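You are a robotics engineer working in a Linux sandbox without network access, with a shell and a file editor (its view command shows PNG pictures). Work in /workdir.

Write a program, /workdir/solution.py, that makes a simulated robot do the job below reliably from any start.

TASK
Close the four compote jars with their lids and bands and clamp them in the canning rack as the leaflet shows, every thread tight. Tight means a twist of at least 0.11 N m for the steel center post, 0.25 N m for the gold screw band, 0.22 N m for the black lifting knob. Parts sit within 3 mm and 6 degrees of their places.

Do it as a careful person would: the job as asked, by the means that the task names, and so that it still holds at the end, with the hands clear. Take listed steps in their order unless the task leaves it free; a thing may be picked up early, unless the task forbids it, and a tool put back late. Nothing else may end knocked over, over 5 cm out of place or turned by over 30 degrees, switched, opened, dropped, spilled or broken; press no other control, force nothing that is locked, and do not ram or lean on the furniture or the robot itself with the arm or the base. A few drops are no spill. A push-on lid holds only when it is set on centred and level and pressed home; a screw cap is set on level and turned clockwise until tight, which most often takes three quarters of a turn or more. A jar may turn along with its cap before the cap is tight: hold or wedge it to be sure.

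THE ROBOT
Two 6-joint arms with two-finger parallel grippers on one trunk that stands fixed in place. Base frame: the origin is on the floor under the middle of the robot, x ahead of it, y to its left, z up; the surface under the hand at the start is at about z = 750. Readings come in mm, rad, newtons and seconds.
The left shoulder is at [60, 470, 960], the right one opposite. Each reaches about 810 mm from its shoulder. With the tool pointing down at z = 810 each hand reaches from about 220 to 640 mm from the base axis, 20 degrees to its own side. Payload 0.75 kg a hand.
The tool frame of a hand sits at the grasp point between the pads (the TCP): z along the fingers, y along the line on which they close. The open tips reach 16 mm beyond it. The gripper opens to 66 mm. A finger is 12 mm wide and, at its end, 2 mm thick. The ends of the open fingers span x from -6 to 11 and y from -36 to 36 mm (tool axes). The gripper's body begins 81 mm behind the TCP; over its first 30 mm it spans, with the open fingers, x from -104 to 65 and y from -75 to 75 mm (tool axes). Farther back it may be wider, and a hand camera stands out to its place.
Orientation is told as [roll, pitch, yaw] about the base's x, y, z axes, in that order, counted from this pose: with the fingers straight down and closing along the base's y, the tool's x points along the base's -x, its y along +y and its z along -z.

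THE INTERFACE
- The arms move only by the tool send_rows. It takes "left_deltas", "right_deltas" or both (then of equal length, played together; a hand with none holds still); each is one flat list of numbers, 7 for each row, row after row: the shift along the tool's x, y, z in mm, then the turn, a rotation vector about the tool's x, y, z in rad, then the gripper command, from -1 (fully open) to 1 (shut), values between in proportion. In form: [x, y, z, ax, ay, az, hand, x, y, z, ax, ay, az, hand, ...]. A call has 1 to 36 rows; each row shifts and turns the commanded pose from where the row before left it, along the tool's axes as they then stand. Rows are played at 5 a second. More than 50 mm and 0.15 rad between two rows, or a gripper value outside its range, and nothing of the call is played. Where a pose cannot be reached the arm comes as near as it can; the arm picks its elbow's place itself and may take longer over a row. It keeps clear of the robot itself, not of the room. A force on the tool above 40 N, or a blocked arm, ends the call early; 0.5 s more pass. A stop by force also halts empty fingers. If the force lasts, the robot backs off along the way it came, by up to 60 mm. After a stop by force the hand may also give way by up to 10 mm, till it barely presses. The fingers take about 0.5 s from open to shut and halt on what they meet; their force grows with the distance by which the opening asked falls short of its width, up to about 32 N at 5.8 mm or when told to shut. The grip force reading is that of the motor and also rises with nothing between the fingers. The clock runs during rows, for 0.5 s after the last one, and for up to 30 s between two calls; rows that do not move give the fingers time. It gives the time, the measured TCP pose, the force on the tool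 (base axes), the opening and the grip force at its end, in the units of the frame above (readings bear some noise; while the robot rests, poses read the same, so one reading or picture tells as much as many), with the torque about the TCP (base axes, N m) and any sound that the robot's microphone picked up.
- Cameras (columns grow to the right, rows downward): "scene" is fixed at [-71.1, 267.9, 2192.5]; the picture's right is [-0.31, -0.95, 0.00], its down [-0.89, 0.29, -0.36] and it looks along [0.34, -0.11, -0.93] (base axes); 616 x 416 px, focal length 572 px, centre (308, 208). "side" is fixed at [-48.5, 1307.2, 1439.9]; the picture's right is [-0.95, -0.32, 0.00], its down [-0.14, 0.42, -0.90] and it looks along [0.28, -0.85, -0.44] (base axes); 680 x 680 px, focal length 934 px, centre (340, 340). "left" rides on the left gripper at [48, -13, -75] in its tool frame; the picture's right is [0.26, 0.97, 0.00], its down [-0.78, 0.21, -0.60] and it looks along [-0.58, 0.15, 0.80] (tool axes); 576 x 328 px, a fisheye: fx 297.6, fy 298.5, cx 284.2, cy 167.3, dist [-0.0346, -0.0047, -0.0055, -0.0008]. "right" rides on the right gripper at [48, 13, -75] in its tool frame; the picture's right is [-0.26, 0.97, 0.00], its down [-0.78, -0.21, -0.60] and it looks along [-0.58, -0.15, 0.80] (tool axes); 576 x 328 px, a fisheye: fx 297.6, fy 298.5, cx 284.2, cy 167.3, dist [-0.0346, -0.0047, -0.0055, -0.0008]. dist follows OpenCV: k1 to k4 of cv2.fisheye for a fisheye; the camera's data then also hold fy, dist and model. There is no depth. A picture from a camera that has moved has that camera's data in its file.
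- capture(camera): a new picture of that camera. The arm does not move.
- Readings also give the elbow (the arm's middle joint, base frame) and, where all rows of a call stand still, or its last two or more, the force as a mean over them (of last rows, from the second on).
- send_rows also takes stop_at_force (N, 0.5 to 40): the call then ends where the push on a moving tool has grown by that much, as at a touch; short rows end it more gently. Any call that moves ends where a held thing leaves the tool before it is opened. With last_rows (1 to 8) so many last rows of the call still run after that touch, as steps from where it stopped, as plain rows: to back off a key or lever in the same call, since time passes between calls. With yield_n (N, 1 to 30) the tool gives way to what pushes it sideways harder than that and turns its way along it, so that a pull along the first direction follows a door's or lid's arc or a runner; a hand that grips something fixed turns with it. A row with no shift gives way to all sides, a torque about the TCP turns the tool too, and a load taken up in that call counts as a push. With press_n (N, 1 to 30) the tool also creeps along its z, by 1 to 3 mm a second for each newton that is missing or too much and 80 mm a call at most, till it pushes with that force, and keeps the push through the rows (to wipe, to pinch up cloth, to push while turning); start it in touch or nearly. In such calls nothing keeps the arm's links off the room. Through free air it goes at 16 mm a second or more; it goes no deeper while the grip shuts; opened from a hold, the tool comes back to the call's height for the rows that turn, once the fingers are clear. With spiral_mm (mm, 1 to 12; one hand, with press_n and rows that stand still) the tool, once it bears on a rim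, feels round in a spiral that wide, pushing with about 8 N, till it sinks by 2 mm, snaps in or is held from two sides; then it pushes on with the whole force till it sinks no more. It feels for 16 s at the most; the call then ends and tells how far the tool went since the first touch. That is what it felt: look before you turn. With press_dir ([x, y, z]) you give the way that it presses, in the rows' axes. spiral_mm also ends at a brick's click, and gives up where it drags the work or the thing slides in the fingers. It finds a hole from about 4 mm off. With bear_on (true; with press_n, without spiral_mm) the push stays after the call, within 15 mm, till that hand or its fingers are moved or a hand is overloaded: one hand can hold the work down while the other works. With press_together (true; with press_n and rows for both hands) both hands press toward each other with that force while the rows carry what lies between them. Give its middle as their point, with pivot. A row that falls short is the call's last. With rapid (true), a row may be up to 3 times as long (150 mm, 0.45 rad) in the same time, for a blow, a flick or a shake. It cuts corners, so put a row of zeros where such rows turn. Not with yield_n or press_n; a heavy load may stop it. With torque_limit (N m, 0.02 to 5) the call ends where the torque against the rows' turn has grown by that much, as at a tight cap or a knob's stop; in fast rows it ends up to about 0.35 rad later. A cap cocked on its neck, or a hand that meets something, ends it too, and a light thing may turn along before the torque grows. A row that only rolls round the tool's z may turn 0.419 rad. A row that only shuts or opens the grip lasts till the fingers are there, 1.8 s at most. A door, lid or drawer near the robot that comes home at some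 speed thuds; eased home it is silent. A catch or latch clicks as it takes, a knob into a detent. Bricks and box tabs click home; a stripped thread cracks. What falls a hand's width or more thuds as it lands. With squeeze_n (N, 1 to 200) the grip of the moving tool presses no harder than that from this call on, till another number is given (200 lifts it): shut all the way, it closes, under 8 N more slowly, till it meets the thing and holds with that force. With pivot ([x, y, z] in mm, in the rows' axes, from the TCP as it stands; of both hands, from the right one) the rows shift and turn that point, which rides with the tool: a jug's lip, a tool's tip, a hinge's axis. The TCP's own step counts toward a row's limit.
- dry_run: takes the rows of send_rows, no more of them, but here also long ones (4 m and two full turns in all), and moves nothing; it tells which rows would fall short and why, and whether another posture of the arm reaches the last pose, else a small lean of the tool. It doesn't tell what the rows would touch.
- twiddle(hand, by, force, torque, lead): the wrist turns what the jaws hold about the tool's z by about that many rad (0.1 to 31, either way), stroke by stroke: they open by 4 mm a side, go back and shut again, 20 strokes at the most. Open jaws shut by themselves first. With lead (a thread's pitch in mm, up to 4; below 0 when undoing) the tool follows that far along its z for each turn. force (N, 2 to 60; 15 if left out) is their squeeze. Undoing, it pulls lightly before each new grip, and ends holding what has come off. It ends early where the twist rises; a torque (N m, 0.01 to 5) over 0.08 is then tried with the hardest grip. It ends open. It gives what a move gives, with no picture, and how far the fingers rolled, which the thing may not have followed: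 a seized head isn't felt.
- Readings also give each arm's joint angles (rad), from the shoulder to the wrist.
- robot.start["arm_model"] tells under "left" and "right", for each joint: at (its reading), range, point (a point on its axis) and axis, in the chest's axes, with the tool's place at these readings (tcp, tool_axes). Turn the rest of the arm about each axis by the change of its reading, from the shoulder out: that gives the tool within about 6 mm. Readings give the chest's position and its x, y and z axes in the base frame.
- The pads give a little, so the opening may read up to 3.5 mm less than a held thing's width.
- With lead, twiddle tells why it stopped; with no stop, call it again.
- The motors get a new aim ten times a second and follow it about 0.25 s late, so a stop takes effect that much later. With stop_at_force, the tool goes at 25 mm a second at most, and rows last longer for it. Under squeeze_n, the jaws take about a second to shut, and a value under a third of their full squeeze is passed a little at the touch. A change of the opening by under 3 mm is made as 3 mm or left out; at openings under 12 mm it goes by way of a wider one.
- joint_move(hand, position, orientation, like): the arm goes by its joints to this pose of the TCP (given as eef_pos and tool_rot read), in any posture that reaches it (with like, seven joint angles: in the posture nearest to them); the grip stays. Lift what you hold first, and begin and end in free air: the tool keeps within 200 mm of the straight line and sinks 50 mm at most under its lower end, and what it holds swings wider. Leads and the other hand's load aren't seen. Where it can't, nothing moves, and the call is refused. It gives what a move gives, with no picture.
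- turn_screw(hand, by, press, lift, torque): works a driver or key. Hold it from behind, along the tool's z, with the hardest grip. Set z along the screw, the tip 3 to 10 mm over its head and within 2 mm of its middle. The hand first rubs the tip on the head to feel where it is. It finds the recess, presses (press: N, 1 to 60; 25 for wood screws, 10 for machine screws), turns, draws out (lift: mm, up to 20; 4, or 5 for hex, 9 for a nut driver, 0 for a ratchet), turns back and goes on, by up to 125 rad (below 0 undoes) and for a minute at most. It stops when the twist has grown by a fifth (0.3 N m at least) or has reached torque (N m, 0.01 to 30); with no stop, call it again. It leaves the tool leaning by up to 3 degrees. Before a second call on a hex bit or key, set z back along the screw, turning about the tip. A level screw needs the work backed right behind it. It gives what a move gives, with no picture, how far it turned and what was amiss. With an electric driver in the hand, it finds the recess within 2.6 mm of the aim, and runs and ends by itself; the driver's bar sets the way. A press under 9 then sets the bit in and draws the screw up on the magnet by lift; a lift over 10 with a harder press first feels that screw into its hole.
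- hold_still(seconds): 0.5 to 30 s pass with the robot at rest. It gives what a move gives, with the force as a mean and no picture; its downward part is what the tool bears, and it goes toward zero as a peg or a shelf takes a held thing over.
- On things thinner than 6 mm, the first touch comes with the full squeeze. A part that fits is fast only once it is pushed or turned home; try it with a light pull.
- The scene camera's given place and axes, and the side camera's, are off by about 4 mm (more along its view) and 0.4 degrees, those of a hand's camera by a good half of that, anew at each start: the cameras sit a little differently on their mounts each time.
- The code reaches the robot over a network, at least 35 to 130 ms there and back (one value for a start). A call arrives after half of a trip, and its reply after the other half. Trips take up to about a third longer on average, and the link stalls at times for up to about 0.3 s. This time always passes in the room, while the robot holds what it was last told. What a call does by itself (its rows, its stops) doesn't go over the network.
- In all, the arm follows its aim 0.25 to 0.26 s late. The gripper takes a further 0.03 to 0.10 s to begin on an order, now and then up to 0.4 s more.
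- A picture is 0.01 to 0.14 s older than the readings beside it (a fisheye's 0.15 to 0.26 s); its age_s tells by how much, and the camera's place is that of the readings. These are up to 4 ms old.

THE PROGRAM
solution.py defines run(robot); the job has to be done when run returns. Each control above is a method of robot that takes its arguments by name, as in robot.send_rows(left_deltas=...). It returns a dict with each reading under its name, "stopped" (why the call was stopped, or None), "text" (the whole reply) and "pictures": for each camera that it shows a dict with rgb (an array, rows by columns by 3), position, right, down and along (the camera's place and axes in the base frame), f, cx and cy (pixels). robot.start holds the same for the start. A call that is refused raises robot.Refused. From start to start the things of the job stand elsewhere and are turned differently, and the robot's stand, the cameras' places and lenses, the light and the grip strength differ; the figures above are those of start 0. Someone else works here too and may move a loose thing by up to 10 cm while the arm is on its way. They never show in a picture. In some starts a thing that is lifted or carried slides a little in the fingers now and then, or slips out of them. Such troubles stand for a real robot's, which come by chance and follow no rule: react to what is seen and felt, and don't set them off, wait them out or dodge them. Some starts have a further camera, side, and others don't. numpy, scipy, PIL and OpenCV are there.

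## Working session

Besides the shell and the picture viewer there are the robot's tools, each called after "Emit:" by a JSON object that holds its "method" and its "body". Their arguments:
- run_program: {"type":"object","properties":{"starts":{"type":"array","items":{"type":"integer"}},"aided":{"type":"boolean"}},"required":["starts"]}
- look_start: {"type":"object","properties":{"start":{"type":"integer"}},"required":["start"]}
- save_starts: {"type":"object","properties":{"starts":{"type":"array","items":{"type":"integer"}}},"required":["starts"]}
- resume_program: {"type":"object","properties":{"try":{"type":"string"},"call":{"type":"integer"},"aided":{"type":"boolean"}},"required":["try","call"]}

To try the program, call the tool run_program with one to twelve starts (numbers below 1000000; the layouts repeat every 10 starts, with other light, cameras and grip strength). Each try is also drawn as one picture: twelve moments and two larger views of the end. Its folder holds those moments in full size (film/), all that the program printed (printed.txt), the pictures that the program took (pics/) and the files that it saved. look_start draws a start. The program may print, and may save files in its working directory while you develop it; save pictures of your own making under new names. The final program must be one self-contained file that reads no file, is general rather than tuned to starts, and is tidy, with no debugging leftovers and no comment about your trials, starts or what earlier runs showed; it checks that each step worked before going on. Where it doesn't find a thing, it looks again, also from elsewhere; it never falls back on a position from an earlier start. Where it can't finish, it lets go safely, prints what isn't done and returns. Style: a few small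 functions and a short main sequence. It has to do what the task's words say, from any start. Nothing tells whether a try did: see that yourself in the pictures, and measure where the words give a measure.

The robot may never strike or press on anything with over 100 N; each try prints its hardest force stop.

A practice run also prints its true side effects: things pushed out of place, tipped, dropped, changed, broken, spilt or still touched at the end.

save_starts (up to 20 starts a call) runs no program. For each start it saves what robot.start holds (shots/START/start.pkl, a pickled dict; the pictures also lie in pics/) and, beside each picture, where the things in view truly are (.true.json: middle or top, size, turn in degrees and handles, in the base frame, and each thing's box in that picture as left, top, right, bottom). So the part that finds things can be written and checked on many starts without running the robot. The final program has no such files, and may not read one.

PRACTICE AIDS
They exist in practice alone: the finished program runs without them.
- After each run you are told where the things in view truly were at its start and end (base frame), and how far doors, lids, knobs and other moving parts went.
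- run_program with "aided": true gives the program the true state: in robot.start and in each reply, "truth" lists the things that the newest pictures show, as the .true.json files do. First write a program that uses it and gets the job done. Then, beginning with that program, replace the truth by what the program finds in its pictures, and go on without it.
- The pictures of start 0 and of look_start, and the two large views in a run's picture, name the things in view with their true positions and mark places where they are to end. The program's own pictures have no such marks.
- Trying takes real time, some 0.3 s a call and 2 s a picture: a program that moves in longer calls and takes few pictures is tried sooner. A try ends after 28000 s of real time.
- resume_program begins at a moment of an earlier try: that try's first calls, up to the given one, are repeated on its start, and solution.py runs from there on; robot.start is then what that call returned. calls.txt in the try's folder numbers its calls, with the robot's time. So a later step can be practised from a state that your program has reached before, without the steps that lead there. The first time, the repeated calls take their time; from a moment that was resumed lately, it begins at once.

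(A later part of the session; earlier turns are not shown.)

Emit:
{"method": "run_program", "body": {"starts": [121,130,131,132,133,134,135,136,137,138,139]}}

```text
start 121: the program ran to its end; ended at 2125 s after 1288 calls; force stops 0; side effects: none; picture: runs/031_start121/film.png
truly, at the start (base frame, mm): apple compote jar middle [282.0, 340.0, 793.0], turned 81.0 degrees; glass jar lid middle [260.0, 118.0, 765.0], turned -123.0 degrees; blueberry compote jar middle [297.0, 263.0, 793.0], turned 95.0 degrees; glass jar lid middle [296.0, -159.0, 769.0], turned -87.0 degrees; apple compote jar middle [291.0, 468.0, 793.0], turned 3.0 degrees; glass jar lid middle [542.0, -189.0, 769.0], turned -26.0 degrees; blueberry compote jar middle [540.0, 270.0, 793.0], turned -104.0 degrees; glass jar lid middle [502.0, -273.0, 769.0], turned 75.0 degrees; hold-down plate middle [521.0, 460.0, 769.0], turned -139.0 degrees; red collar middle [525.0, 12.0, 768.0], turned -18.0 degrees; steel center post middle [328.0, 70.0, 810.0], turned -90.0 degrees; gold screw band middle [421.0, -92.0, 772.0], turned -105.0 degrees; gold screw band middle [283.0, -304.0, 768.0], turned 0.0 degrees; gold screw band middle [418.0, -176.0, 772.0], turned -90.0 degrees; gold screw band middle [363.0, -271.0, 772.0], turned 25.0 degrees; black lifting knob middle [427.0, -6.0, 774.0], turned 0.0 degrees
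truly, at the end (base frame, mm): apple compote jar middle [463.0, 81.0, 798.0], turned 147.0 degrees; glass jar lid middle [517.0, 134.0, 830.0], turned 153.0 degrees; blueberry compote jar middle [516.0, 134.0, 798.0], turned -3.0 degrees; glass jar lid middle [463.0, 186.0, 830.0], turned -60.0 degrees; apple compote jar middle [464.0, 187.0, 798.0], turned -33.0 degrees; glass jar lid middle [410.0, 134.0, 830.0], turned 24.0 degrees; blueberry compote jar middle [410.0, 134.0, 798.0], turned -123.0 degrees; glass jar lid middle [463.0, 81.0, 830.0], turned -146.0 degrees; hold-down plate middle [463.0, 134.0, 850.0], turned 180.0 degrees; red collar middle [463.0, 134.0, 864.0], turned 177.0 degrees; steel center post middle [463.0, 134.0, 830.0], turned 30.0 degrees; gold screw band middle [516.0, 134.0, 829.0], turned -88.0 degrees; gold screw band middle [410.0, 134.0, 829.0], turned 19.0 degrees; gold screw band middle [464.0, 187.0, 829.0], turned -135.0 degrees; gold screw band middle [463.0, 81.0, 829.0], turned 11.0 degrees; black lifting knob middle [463.0, 134.0, 883.0], turned 22.0 degrees
The jars are closed and clamped in the rack.

start 130: the program ran to its end; ended at 2134 s after 1292 calls; force stops 0; side effects: none; picture: runs/031_start130/film.png
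truly, at the start (base frame, mm): apple compote jar middle [665.0, 163.0, 775.0], turned -96.0 degrees; glass jar lid middle [439.0, -73.0, 769.0], turned 128.0 degrees; blueberry compote jar middle [374.0, 544.0, 793.0], turned -70.0 degrees; glass jar lid middle [260.0, 181.0, 765.0], turned -81.0 degrees; apple compote jar middle [414.0, 300.0, 793.0], turned 28.0 degrees; glass jar lid middle [284.0, -42.0, 769.0], turned 140.0 degrees; blueberry compote jar middle [326.0, 285.0, 793.0], turned 56.0 degrees; glass jar lid middle [284.0, -254.0, 769.0], turned 3.0 degrees; hold-down plate middle [570.0, 380.0, 769.0], turned 67.0 degrees; red collar middle [279.0, 16.0, 768.0], turned 108.0 degrees; steel center post middle [328.0, 70.0, 810.0], turned -90.0 degrees; gold screw band middle [511.0, -141.0, 772.0], turned 88.0 degrees; gold screw band middle [542.0, -250.0, 772.0], turned -64.0 degrees; gold screw band middle [364.0, -15.0, 772.0], turned -99.0 degrees; gold screw band middle [341.0, -180.0, 772.0], turned 64.0 degrees; black lifting knob middle [572.0, -124.0, 774.0], turned 73.0 degrees
truly, at the end (base frame, mm): apple compote jar middle [463.0, 82.0, 798.0], turned -92.0 degrees; glass jar lid middle [409.0, 134.0, 830.0], turned 175.0 degrees; blueberry compote jar middle [410.0, 135.0, 798.0], turned -122.0 degrees; glass jar lid middle [515.0, 136.0, 830.0], turned -14.0 degrees; apple compote jar middle [462.0, 188.0, 798.0], turned -32.0 degrees; glass jar lid middle [462.0, 188.0, 830.0], turned 168.0 degrees; blueberry compote jar middle [516.0, 135.0, 798.0], turned -62.0 degrees; glass jar lid middle [463.0, 83.0, 830.0], turned 51.0 degrees; hold-down plate middle [462.0, 135.0, 850.0], turned 91.0 degrees; red collar middle [462.0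, 135.0, 864.0], turned 169.0 degrees; steel center post middle [463.0, 135.0, 830.0], turned 30.0 degrees; gold screw band middle [410.0, 135.0, 829.0], turned 146.0 degrees; gold screw band middle [463.0, 82.0, 829.0], turned -170.0 degrees; gold screw band middle [516.0, 135.0, 829.0], turned -85.0 degrees; gold screw band middle [462.0, 188.0, 829.0], turned -8.0 degrees; black lifting knob middle [463.0, 135.0, 883.0], turned 77.0 degrees
the band has moved: trying again
The jars are closed and clamped in the rack.

start 131: the program ran to its end; ended at 2128 s after 1319 calls; force stops 0; side effects: none; picture: runs/031_start131/film.png
truly, at the start (base frame, mm): apple compote jar middle [282.0, 340.0, 793.0], turned 81.0 degrees; glass jar lid middle [260.0, 118.0, 765.0], turned -123.0 degrees; blueberry compote jar middle [297.0, 263.0, 793.0], turned 95.0 degrees; glass jar lid middle [296.0, -159.0, 769.0], turned -87.0 degrees; apple compote jar middle [291.0, 468.0, 793.0], turned 3.0 degrees; glass jar lid middle [542.0, -189.0, 769.0], turned -26.0 degrees; blueberry compote jar middle [540.0, 270.0, 793.0], turned -104.0 degrees; glass jar lid middle [502.0, -273.0, 769.0], turned 75.0 degrees; hold-down plate middle [521.0, 460.0, 769.0], turned -139.0 degrees; red collar middle [525.0, 12.0, 768.0], turned -18.0 degrees; steel center post middle [328.0, 70.0, 810.0], turned -90.0 degrees; gold screw band middle [421.0, -92.0, 772.0], turned -105.0 degrees; gold screw band middle [283.0, -304.0, 768.0], turned 0.0 degrees; gold screw band middle [418.0, -176.0, 772.0], turned -90.0 degrees; gold screw band middle [363.0, -271.0, 772.0], turned 25.0 degrees; black lifting knob middle [427.0, -6.0, 774.0], turned 0.0 degrees
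truly, at the end (base frame, mm): apple compote jar middle [461.0, 83.0, 798.0], turned 147.0 degrees; glass jar lid middle [515.0, 136.0, 830.0], turned -61.0 degrees; blueberry compote jar middle [514.0, 135.0, 798.0], turned -3.0 degrees; glass jar lid middle [462.0, 189.0, 830.0], turned -59.0 degrees; apple compote jar middle [462.0, 189.0, 798.0], turned -33.0 degrees; glass jar lid middle [409.0, 136.0, 830.0], turned 24.0 degrees; blueberry compote jar middle [408.0, 137.0, 798.0], turned -63.0 degrees; glass jar lid middle [460.0, 83.0, 830.0], turned -123.0 degrees; hold-down plate middle [461.0, 136.0, 850.0], turned 179.0 degrees; red collar middle [461.0, 136.0, 864.0], turned -45.0 degrees; steel center post middle [461.0, 136.0, 830.0], turned 30.0 degrees; gold screw band middle [514.0, 135.0, 829.0], turned -89.0 degrees; gold screw band middle [461.0, 83.0, 829.0], turned 4.0 degrees; gold screw band middle [462.0, 189.0, 829.0], turned -138.0 degrees; gold screw band middle [408.0, 137.0, 829.0], turned 9.0 degrees; black lifting knob middle [461.0, 136.0, 883.0], turned 116.0 degrees
The jars are closed and clamped in the rack.

start 132: the program ran to its end; ended at 2090 s after 1307 calls; force stops 0; side effects: none; picture: runs/031_start132/film.png
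truly, at the start (base frame, mm): apple compote jar middle [470.0, 295.0, 793.0], turned -84.0 degrees; glass jar lid middle [335.0, -253.0, 769.0], turned -20.0 degrees; blueberry compote jar middle [340.0, -62.0, 793.0], turned -115.0 degrees; glass jar lid middle [478.0, -250.0, 769.0], turned 145.0 degrees; apple compote jar middle [357.0, 267.0, 793.0], turned -68.0 degrees; glass jar lid middle [310.0, -366.0, 765.0], turned -1.0 degrees; blueberry compote jar middle [483.0, 42.0, 793.0], turned -164.0 degrees; glass jar lid middle [352.0, -491.0, 769.0], turned -148.0 degrees; hold-down plate middle [646.0, 172.0, 769.0], turned 4.0 degrees; red collar middle [397.0, -266.0, 768.0], turned -168.0 degrees; steel center post middle [378.0, -180.0, 810.0], turned -90.0 degrees; gold screw band middle [564.0, -409.0, 772.0], turned 40.0 degrees; gold screw band middle [564.0, -500.0, 772.0], turned 19.0 degrees; gold screw band middle [419.0, -399.0, 772.0], turned 114.0 degrees; gold screw band middle [468.0, -504.0, 772.0], turned -90.0 degrees; black lifting knob middle [566.0, -328.0, 774.0], turned -148.0 degrees
truly, at the end (base frame, mm): apple compote jar middle [479.0, -232.0, 798.0], turned -154.0 degrees; glass jar lid middle [427.0, -178.0, 830.0], turned -70.0 degrees; blueberry compote jar middle [533.0, -181.0, 798.0], turned -4.0 degrees; glass jar lid middle [479.0, -232.0, 830.0], turned 140.0 degrees; apple compote jar middle [481.0, -126.0, 798.0], turned -154.0 degrees; glass jar lid middle [533.0, -181.0, 830.0], turned 85.0 degrees; blueberry compote jar middle [427.0, -178.0, 798.0], turned 116.0 degrees; glass jar lid middle [480.0, -126.0, 830.0], turned 178.0 degrees; hold-down plate middle [479.0, -179.0, 850.0], turned -90.0 degrees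; red collar middle [479.0, -179.0, 864.0], turned 178.0 degrees; steel center post middle [480.0, -179.0, 830.0], turned 29.0 degrees; gold screw band middle [479.0, -232.0, 829.0], turned 76.0 degrees; gold screw band middle [427.0, -178.0, 829.0], turned -32.0 degrees; gold screw band middle [533.0, -181.0, 829.0], turned 49.0 degrees; gold screw band middle [481.0, -126.0, 829.0], turned -52.0 degrees; black lifting knob middle [480.0, -179.0, 883.0], turned -101.0 degrees
the jar has slipped out: trying again
The jars are closed and clamped in the rack.

start 133: the program ran to its end; ended at 2280 s after 1374 calls; force stops 0; side effects: none; picture: runs/031_start133/film.png
truly, at the start (base frame, mm): apple compote jar middle [481.0, 287.0, 793.0], turned 119.0 degrees; glass jar lid middle [270.0, 73.0, 769.0], turned 132.0 degrees; blueberry compote jar middle [322.0, 252.0, 793.0], turned 99.0 degrees; glass jar lid middle [381.0, -39.0, 769.0], turned -1.0 degrees; apple compote jar middle [371.0, 517.0, 793.0], turned -88.0 degrees; glass jar lid middle [331.0, -150.0, 769.0], turned 95.0 degrees; blueberry compote jar middle [655.0, 251.0, 781.0], turned 97.0 degrees; glass jar lid middle [342.0, -269.0, 769.0], turned 108.0 degrees; hold-down plate middle [549.0, 453.0, 769.0], turned -57.0 degrees; red collar middle [258.0, 136.0, 762.0], turned 63.0 degrees; steel center post middle [328.0, 70.0, 810.0], turned -90.0 degrees; gold screw band middle [272.0, -4.0, 772.0], turned -96.0 degrees; gold screw band middle [457.0, -48.0, 772.0], turned -122.0 degrees; gold screw band middle [417.0, -134.0, 772.0], turned 107.0 degrees; gold screw band middle [519.0, -271.0, 772.0], turned 15.0 degrees; black lifting knob middle [582.0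, -154.0, 774.0], turned -62.0 degrees
truly, at the end (base frame, mm): apple compote jar middle [458.0, 83.0, 798.0], turned -93.0 degrees; glass jar lid middle [511.0, 137.0, 830.0], turned -169.0 degrees; blueberry compote jar middle [511.0, 136.0, 798.0], turned -3.0 degrees; glass jar lid middle [458.0, 189.0, 830.0], turned 28.0 degrees; apple compote jar middle [458.0, 189.0, 798.0], turned -33.0 degrees; glass jar lid middle [405.0, 137.0, 830.0], turned 115.0 degrees; blueberry compote jar middle [405.0, 136.0, 798.0], turned 117.0 degrees; glass jar lid middle [459.0, 83.0, 830.0], turned -179.0 degrees; hold-down plate middle [458.0, 137.0, 850.0], turned -91.0 degrees; red collar middle [458.0, 137.0, 864.0], turned 159.0 degrees; steel center post middle [458.0, 136.0, 830.0], turned 29.0 degrees; gold screw band middle [511.0, 136.0, 829.0], turned -86.0 degrees; gold screw band middle [458.0, 189.0, 829.0], turned 147.0 degrees; gold screw band middle [405.0, 136.0, 829.0], turned 153.0 degrees; gold screw band middle [458.0, 83.0, 829.0], turned -65.0 degrees; black lifting knob middle [458.0, 136.0, 883.0], turned -57.0 degrees
the jar has slipped out: trying again
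the jar has slipped out: trying again
the band has moved: trying again
The jars are closed and clamped in the rack.

start 134: the program ran to its end; ended at 2215 s after 1396 calls; force stops 0; side effects: none; picture: runs/031_start134/film.png
truly, at the start (base frame, mm): apple compote jar middle [488.0, 130.0, 793.0], turned -80.0 degrees; glass jar lid middle [307.0, -27.0, 764.0], turned 20.0 degrees; blueberry compote jar middle [428.0, 214.0, 793.0], turned -157.0 degrees; glass jar lid middle [461.0, -179.0, 769.0], turned 103.0 degrees; apple compote jar middle [333.0, 369.0, 793.0], turned -119.0 degrees; glass jar lid middle [347.0, -405.0, 769.0], turned 11.0 degrees; blueberry compote jar middle [377.0, 107.0, 793.0], turned -130.0 degrees; glass jar lid middle [309.0, -195.0, 765.0], turned 171.0 degrees; hold-down plate middle [549.0, 342.0, 769.0], turned 90.0 degrees; red collar middle [308.0, -105.0, 762.0], turned -155.0 degrees; steel center post middle [378.0, -80.0, 810.0], turned -90.0 degrees; gold screw band middle [547.0, -388.0, 772.0], turned 146.0 degrees; gold screw band middle [452.0, -274.0, 772.0], turned 17.0 degrees; gold screw band middle [455.0, -354.0, 772.0], turned 1.0 degrees; gold screw band middle [544.0, -257.0, 772.0], turned 161.0 degrees; black lifting knob middle [611.0, -285.0, 774.0], turned 5.0 degrees
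truly, at the end (base frame, mm): apple compote jar middle [449.0, -113.0, 798.0], turned 150.0 degrees; glass jar lid middle [455.0, -220.0, 830.0], turned 89.0 degrees; blueberry compote jar middle [399.0, -169.0, 798.0], turned -180.0 degrees; glass jar lid middle [399.0, -169.0, 830.0], turned 14.0 degrees; apple compote jar middle [454.0, -219.0, 798.0], turned 150.0 degrees; glass jar lid middle [505.0, -163.0, 830.0], turned -7.0 degrees; blueberry compote jar middle [505.0, -164.0, 798.0], turned -60.0 degrees; glass jar lid middle [450.0, -113.0, 830.0], turned -121.0 degrees; hold-down plate middle [451.0, -166.0, 850.0], turned -87.0 degrees; red collar middle [451.0, -166.0, 864.0], turned 10.0 degrees; steel center post middle [452.0, -166.0, 830.0], turned 33.0 degrees; gold screw band middle [399.0, -169.0, 829.0], turned 83.0 degrees; gold screw band middle [505.0, -164.0, 829.0], turned -61.0 degrees; gold screw band middle [449.0, -113.0, 829.0], turned 30.0 degrees; gold screw band middle [454.0, -219.0, 829.0], turned -144.0 degrees; black lifting knob middle [452.0, -166.0, 883.0], turned 83.0 degrees
The jars are closed and clamped in the rack.

start 135: the program ran to its end; ended at 2057 s after 1271 calls; force stops 0; side effects: none; picture: runs/031_start135/film.png
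truly, at the start (base frame, mm): apple compote jar middle [597.0, 298.0, 793.0], turned -20.0 degrees; glass jar lid middle [259.0, 57.0, 765.0], turned 26.0 degrees; blueberry compote jar middle [428.0, 298.0, 793.0], turned 114.0 degrees; glass jar lid middle [260.0, 171.0, 765.0], turned -155.0 degrees; apple compote jar middle [326.0, 523.0, 793.0], turned 25.0 degrees; glass jar lid middle [545.0, -179.0, 769.0], turned 19.0 degrees; blueberry compote jar middle [294.0, 342.0, 793.0], turned 89.0 degrees; glass jar lid middle [323.0, -297.0, 765.0], turned 79.0 degrees; hold-down plate middle [499.0, 448.0, 769.0], turned -99.0 degrees; red collar middle [370.0, -38.0, 768.0], turned -124.0 degrees; steel center post middle [328.0, 70.0, 810.0], turned -90.0 degrees; gold screw band middle [456.0, 0.0, 772.0], turned -102.0 degrees; gold screw band middle [260.0, -100.0, 770.0], turned -1.0 degrees; gold screw band middle [514.0, -265.0, 772.0], turned 159.0 degrees; gold screw band middle [451.0, -157.0, 772.0], turned -171.0 degrees; black lifting knob middle [272.0, -32.0, 774.0], turned -137.0 degrees
truly, at the end (base frame, mm): apple compote jar middle [461.0, 83.0, 798.0], turned 26.0 degrees; glass jar lid middle [462.0, 188.0, 830.0], turned -88.0 degrees; blueberry compote jar middle [409.0, 137.0, 798.0], turned 176.0 degrees; glass jar lid middle [515.0, 136.0, 830.0], turned -79.0 degrees; apple compote jar middle [462.0, 189.0, 798.0], turned -34.0 degrees; glass jar lid middle [408.0, 137.0, 830.0], turned 96.0 degrees; blueberry compote jar middle [515.0, 135.0, 798.0], turned -64.0 degrees; glass jar lid middle [460.0, 83.0, 830.0], turned 84.0 degrees; hold-down plate middle [462.0, 136.0, 850.0], turned -91.0 degrees; red collar middle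 [462.0, 136.0, 864.0], turned 84.0 degrees; steel center post middle [462.0, 136.0, 830.0], turned 29.0 degrees; gold screw band middle [462.0, 189.0, 829.0], turned 159.0 degrees; gold screw band middle [515.0, 135.0, 829.0], turned -37.0 degrees; gold screw band middle [461.0, 83.0, 829.0], turned 72.0 degrees; gold screw band middle [409.0, 137.0, 829.0], turned -112.0 degrees; black lifting knob middle [462.0, 136.0, 883.0], turned -114.0 degrees
The jars are closed and clamped in the rack.

start 136: the program ran to its end; ended at 2563 s after 1540 calls; force stops 0; side effects: none; picture: runs/031_start136/film.png
truly, at the start (base frame, mm): apple compote jar middle [329.0, 104.0, 793.0], turned 117.0 degrees; glass jar lid middle [358.0, -362.0, 769.0], turned 24.0 degrees; blueberry compote jar middle [352.0, 316.0, 793.0], turned -66.0 degrees; glass jar lid middle [432.0, -189.0, 769.0], turned 165.0 degrees; apple compote jar middle [331.0, 416.0, 793.0], turned 149.0 degrees; glass jar lid middle [321.0, -189.0, 769.0], turned -91.0 degrees; blueberry compote jar middle [365.0, 231.0, 793.0], turned -164.0 degrees; glass jar lid middle [609.0, -308.0, 769.0], turned -102.0 degrees; hold-down plate middle [545.0, 254.0, 769.0], turned 113.0 degrees; red collar middle [359.0, -299.0, 768.0], turned -112.0 degrees; steel center post middle [378.0, -30.0, 810.0], turned -90.0 degrees; gold screw band middle [623.0, -98.0, 772.0], turned -96.0 degrees; gold screw band middle [564.0, -375.0, 772.0], turned 90.0 degrees; gold screw band middle [480.0, -404.0, 768.0], turned 104.0 degrees; gold screw band middle [559.0, -212.0, 772.0], turned -100.0 degrees; black lifting knob middle [536.0, -298.0, 774.0], turned 31.0 degrees
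truly, at the end (base frame, mm): apple compote jar middle [428.0, 56.0, 798.0], turned -94.0 degrees; glass jar lid middle [376.0, 109.0, 830.0], turned -154.0 degrees; blueberry compote jar middle [482.0, 108.0, 798.0], turned 176.0 degrees; glass jar lid middle [430.0, 162.0, 830.0], turned 155.0 degrees; apple compote jar middle [429.0, 162.0, 798.0], turned 87.0 degrees; glass jar lid middle [481.0, 108.0, 830.0], turned 35.0 degrees; blueberry compote jar middle [376.0, 109.0, 798.0], turned -123.0 degrees; glass jar lid middle [428.0, 56.0, 830.0], turned -62.0 degrees; hold-down plate middle [429.0, 109.0, 850.0], turned -180.0 degrees; red collar middle [429.0, 109.0, 864.0], turned -73.0 degrees; steel center post middle [429.0, 109.0, 830.0], turned 29.0 degrees; gold screw band middle [482.0, 108.0, 829.0], turned -42.0 degrees; gold screw band middle [428.0, 56.0, 829.0], turned 39.0 degrees; gold screw band middle [376.0, 109.0, 829.0], turned -93.0 degrees; gold screw band middle [429.0, 162.0, 829.0], turned -27.0 degrees; black lifting knob middle [429.0, 109.0, 883.0], turned -157.0 degrees
The jars are closed and clamped in the rack.

start 137: the program ran to its end; ended at 2081 s after 1260 calls; force stops 0; side effects: none; picture: runs/031_start137/film.png
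truly, at the start (base frame, mm): apple compote jar middle [319.0, -196.0, 793.0], turned -178.0 degrees; glass jar lid middle [440.0, 12.0, 769.0], turned 124.0 degrees; blueberry compote jar middle [410.0, 129.0, 793.0], turned -113.0 degrees; glass jar lid middle [360.0, -94.0, 769.0], turned 159.0 degrees; apple compote jar middle [320.0, 143.0, 793.0], turned -37.0 degrees; glass jar lid middle [536.0, -492.0, 769.0], turned 4.0 degrees; blueberry compote jar middle [492.0, 220.0, 793.0], turned -157.0 degrees; glass jar lid middle [350.0, -505.0, 769.0], turned 108.0 degrees; hold-down plate middle [651.0, 171.0, 769.0], turned -54.0 degrees; red collar middle [525.0, -347.0, 768.0], turned 13.0 degrees; steel center post middle [378.0, -180.0, 810.0], turned -90.0 degrees; gold screw band middle [508.0, -279.0, 772.0], turned 163.0 degrees; gold screw band middle [313.0, -312.0, 771.0], turned -89.0 degrees; gold screw band middle [592.0, -428.0, 772.0], turned -88.0 degrees; gold screw band middle [466.0, -458.0, 772.0], turned -176.0 degrees; black lifting knob middle [580.0, -331.0, 774.0], turned 60.0 degrees
truly, at the end (base frame, mm): apple compote jar middle [468.0, -128.0, 798.0], turned 91.0 degrees; glass jar lid middle [475.0, -233.0, 830.0], turned 29.0 degrees; blueberry compote jar middle [524.0, -177.0, 798.0], turned -59.0 degrees; glass jar lid middle [418.0, -184.0, 830.0], turned 109.0 degrees; apple compote jar middle [474.0, -234.0, 798.0], turned -29.0 degrees; glass jar lid middle [469.0, -127.0, 830.0], turned -23.0 degrees; blueberry compote jar middle [418.0, -184.0, 798.0], turned 121.0 degrees; glass jar lid middle [524.0, -178.0, 830.0], turned 104.0 degrees; hold-down plate middle [471.0, -181.0, 850.0], turned -176.0 degrees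; red collar middle [471.0, -181.0, 864.0], turned -5.0 degrees; steel center post middle [471.0, -181.0, 830.0], turned 33.0 degrees; gold screw band middle [468.0, -128.0, 829.0], turned 179.0 degrees; gold screw band middle [524.0, -177.0, 829.0], turned -151.0 degrees; gold screw band middle [474.0, -234.0, 829.0], turned -51.0 degrees; gold screw band middle [418.0, -184.0, 829.0], turned 136.0 degrees; black lifting knob middle [471.0, -181.0, 883.0], turned 135.0 degrees
The jars are closed and clamped in the rack.

start 138: the program ran to its end; ended at 2285 s after 1406 calls; force stops 0; side effects: none; picture: runs/031_start138/film.png
truly, at the start (base frame, mm): apple compote jar middle [653.0, 405.0, 793.0], turned -156.0 degrees; glass jar lid middle [312.0, -198.0, 766.0], turned -98.0 degrees; blueberry compote jar middle [526.0, 528.0, 793.0], turned -6.0 degrees; glass jar lid middle [595.0, -86.0, 769.0], turned -179.0 degrees; apple compote jar middle [347.0, 202.0, 793.0], turned 36.0 degrees; glass jar lid middle [626.0, 35.0, 769.0], turned -156.0 degrees; blueberry compote jar middle [367.0, 391.0, 793.0], turned -142.0 degrees; glass jar lid middle [325.0, -107.0, 769.0], turned -164.0 degrees; hold-down plate middle [381.0, 598.0, 769.0], turned 87.0 degrees; red collar middle [466.0, 332.0, 768.0], turned -144.0 degrees; steel center post middle [378.0, 120.0, 810.0], turned -90.0 degrees; gold screw band middle [470.0, 10.0, 772.0], turned 9.0 degrees; gold screw band middle [338.0, 50.0, 772.0], turned 96.0 degrees; gold screw band middle [414.0, -138.0, 772.0], turned 82.0 degrees; gold screw band middle [516.0, -200.0, 772.0], turned 104.0 degrees; black lifting knob middle [588.0, -178.0, 774.0], turned -61.0 degrees
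truly, at the end (base frame, mm): apple compote jar middle [495.0, 144.0, 798.0], turned -35.0 degrees; glass jar lid middle [499.0, 250.0, 830.0], turned 49.0 degrees; blueberry compote jar middle [445.0, 199.0, 798.0], turned -5.0 degrees; glass jar lid middle [495.0, 144.0, 830.0], turned -133.0 degrees; apple compote jar middle [500.0, 250.0, 798.0], turned 25.0 degrees; glass jar lid middle [444.0, 199.0, 830.0], turned -49.0 degrees; blueberry compote jar middle [550.0, 195.0, 798.0], turned 55.0 degrees; glass jar lid middle [550.0, 196.0, 830.0], turned -107.0 degrees; hold-down plate middle [497.0, 198.0, 850.0], turned -5.0 degrees; red collar middle [497.0, 198.0, 864.0], turned -129.0 degrees; steel center post middle [497.0, 197.0, 830.0], turned 27.0 degrees; gold screw band middle [500.0, 250.0, 829.0], turned -94.0 degrees; gold screw band middle [550.0, 195.0, 829.0], turned 105.0 degrees; gold screw band middle [445.0, 199.0, 829.0], turned 121.0 degrees; gold screw band middle [495.0, 144.0, 829.0], turned 17.0 degrees; black lifting knob middle [497.0, 197.0, 883.0], turned 32.0 degrees
the jar has slid in the fingers: trying again
the plate has slipped out: trying again
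the plate is not where it was seen
The jars are closed and clamped in the rack.

start 139: the program ran to its end; ended at 2432 s after 1476 calls; force stops 0; side effects: none; picture: runs/031_start139/film.png
truly, at the start (base frame, mm): apple compote jar middle [464.0, 112.0, 793.0], turned -64.0 degrees; glass jar lid middle [310.0, -344.0, 765.0], turned 51.0 degrees; blueberry compote jar middle [350.0, 240.0, 793.0], turned -84.0 degrees; glass jar lid middle [309.0, -52.0, 764.0], turned 122.0 degrees; apple compote jar middle [595.0, 117.0, 793.0], turned 44.0 degrees; glass jar lid middle [623.0, -330.0, 769.0], turned -36.0 degrees; blueberry compote jar middle [369.0, 334.0, 793.0], turned 113.0 degrees; glass jar lid middle [346.0, -226.0, 769.0], turned 91.0 degrees; hold-down plate middle [593.0, 344.0, 769.0], turned 139.0 degrees; red collar middle [568.0, -144.0, 768.0], turned 114.0 degrees; steel center post middle [378.0, -80.0, 810.0], turned -90.0 degrees; gold screw band middle [468.0, -170.0, 772.0], turned -90.0 degrees; gold screw band middle [427.0, -280.0, 772.0], turned -124.0 degrees; gold screw band middle [574.0, -232.0, 772.0], turned -161.0 degrees; gold screw band middle [324.0, -448.0, 767.0], turned 93.0 degrees; black lifting knob middle [540.0, -453.0, 763.0], turned -95.0 degrees
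truly, at the end (base frame, mm): apple compote jar middle [467.0, -121.0, 798.0], turned 143.0 degrees; glass jar lid middle [516.0, -178.0, 830.0], turned 51.0 degrees; blueberry compote jar middle [516.0, -177.0, 798.0], turned -7.0 degrees; glass jar lid middle [410.0, -170.0, 830.0], turned -139.0 degrees; apple compote jar middle [460.0, -226.0, 798.0], turned -37.0 degrees; glass jar lid middle [459.0, -226.0, 830.0], turned -29.0 degrees; blueberry compote jar middle [411.0, -170.0, 798.0], turned 53.0 degrees; glass jar lid middle [467.0, -121.0, 830.0], turned 72.0 degrees; hold-down plate middle [463.0, -173.0, 850.0], turned -4.0 degrees; red collar middle [463.0, -173.0, 864.0], turned 78.0 degrees; steel center post middle [463.0, -174.0, 830.0], turned 26.0 degrees; gold screw band middle [411.0, -170.0, 829.0], turned -180.0 degrees; gold screw band middle [467.0, -121.0, 829.0], turned -115.0 degrees; gold screw band middle [460.0, -226.0, 829.0], turned -111.0 degrees; gold screw band middle [516.0, -177.0, 829.0], turned -5.0 degrees; black lifting knob middle [463.0, -174.0, 883.0], turned 36.0 degrees
the band has moved: trying again
the knob has slid in the fingers: trying again
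The jars are closed and clamped in the rack.
```

```bash
cd /workdir; python3 - <<'E'
import cv2,numpy as np
ims=[cv2.imread(f'/workdir/runs/031_start{s}/film.png')[600:,:640] for s in (133,138,139,121)]
cv2.imwrite('/workdir/tmp/a.png',np.vstack([np.hstack(ims[:2]),np.hstack(ims[2:])]))
E
```

```text
(no output)
```

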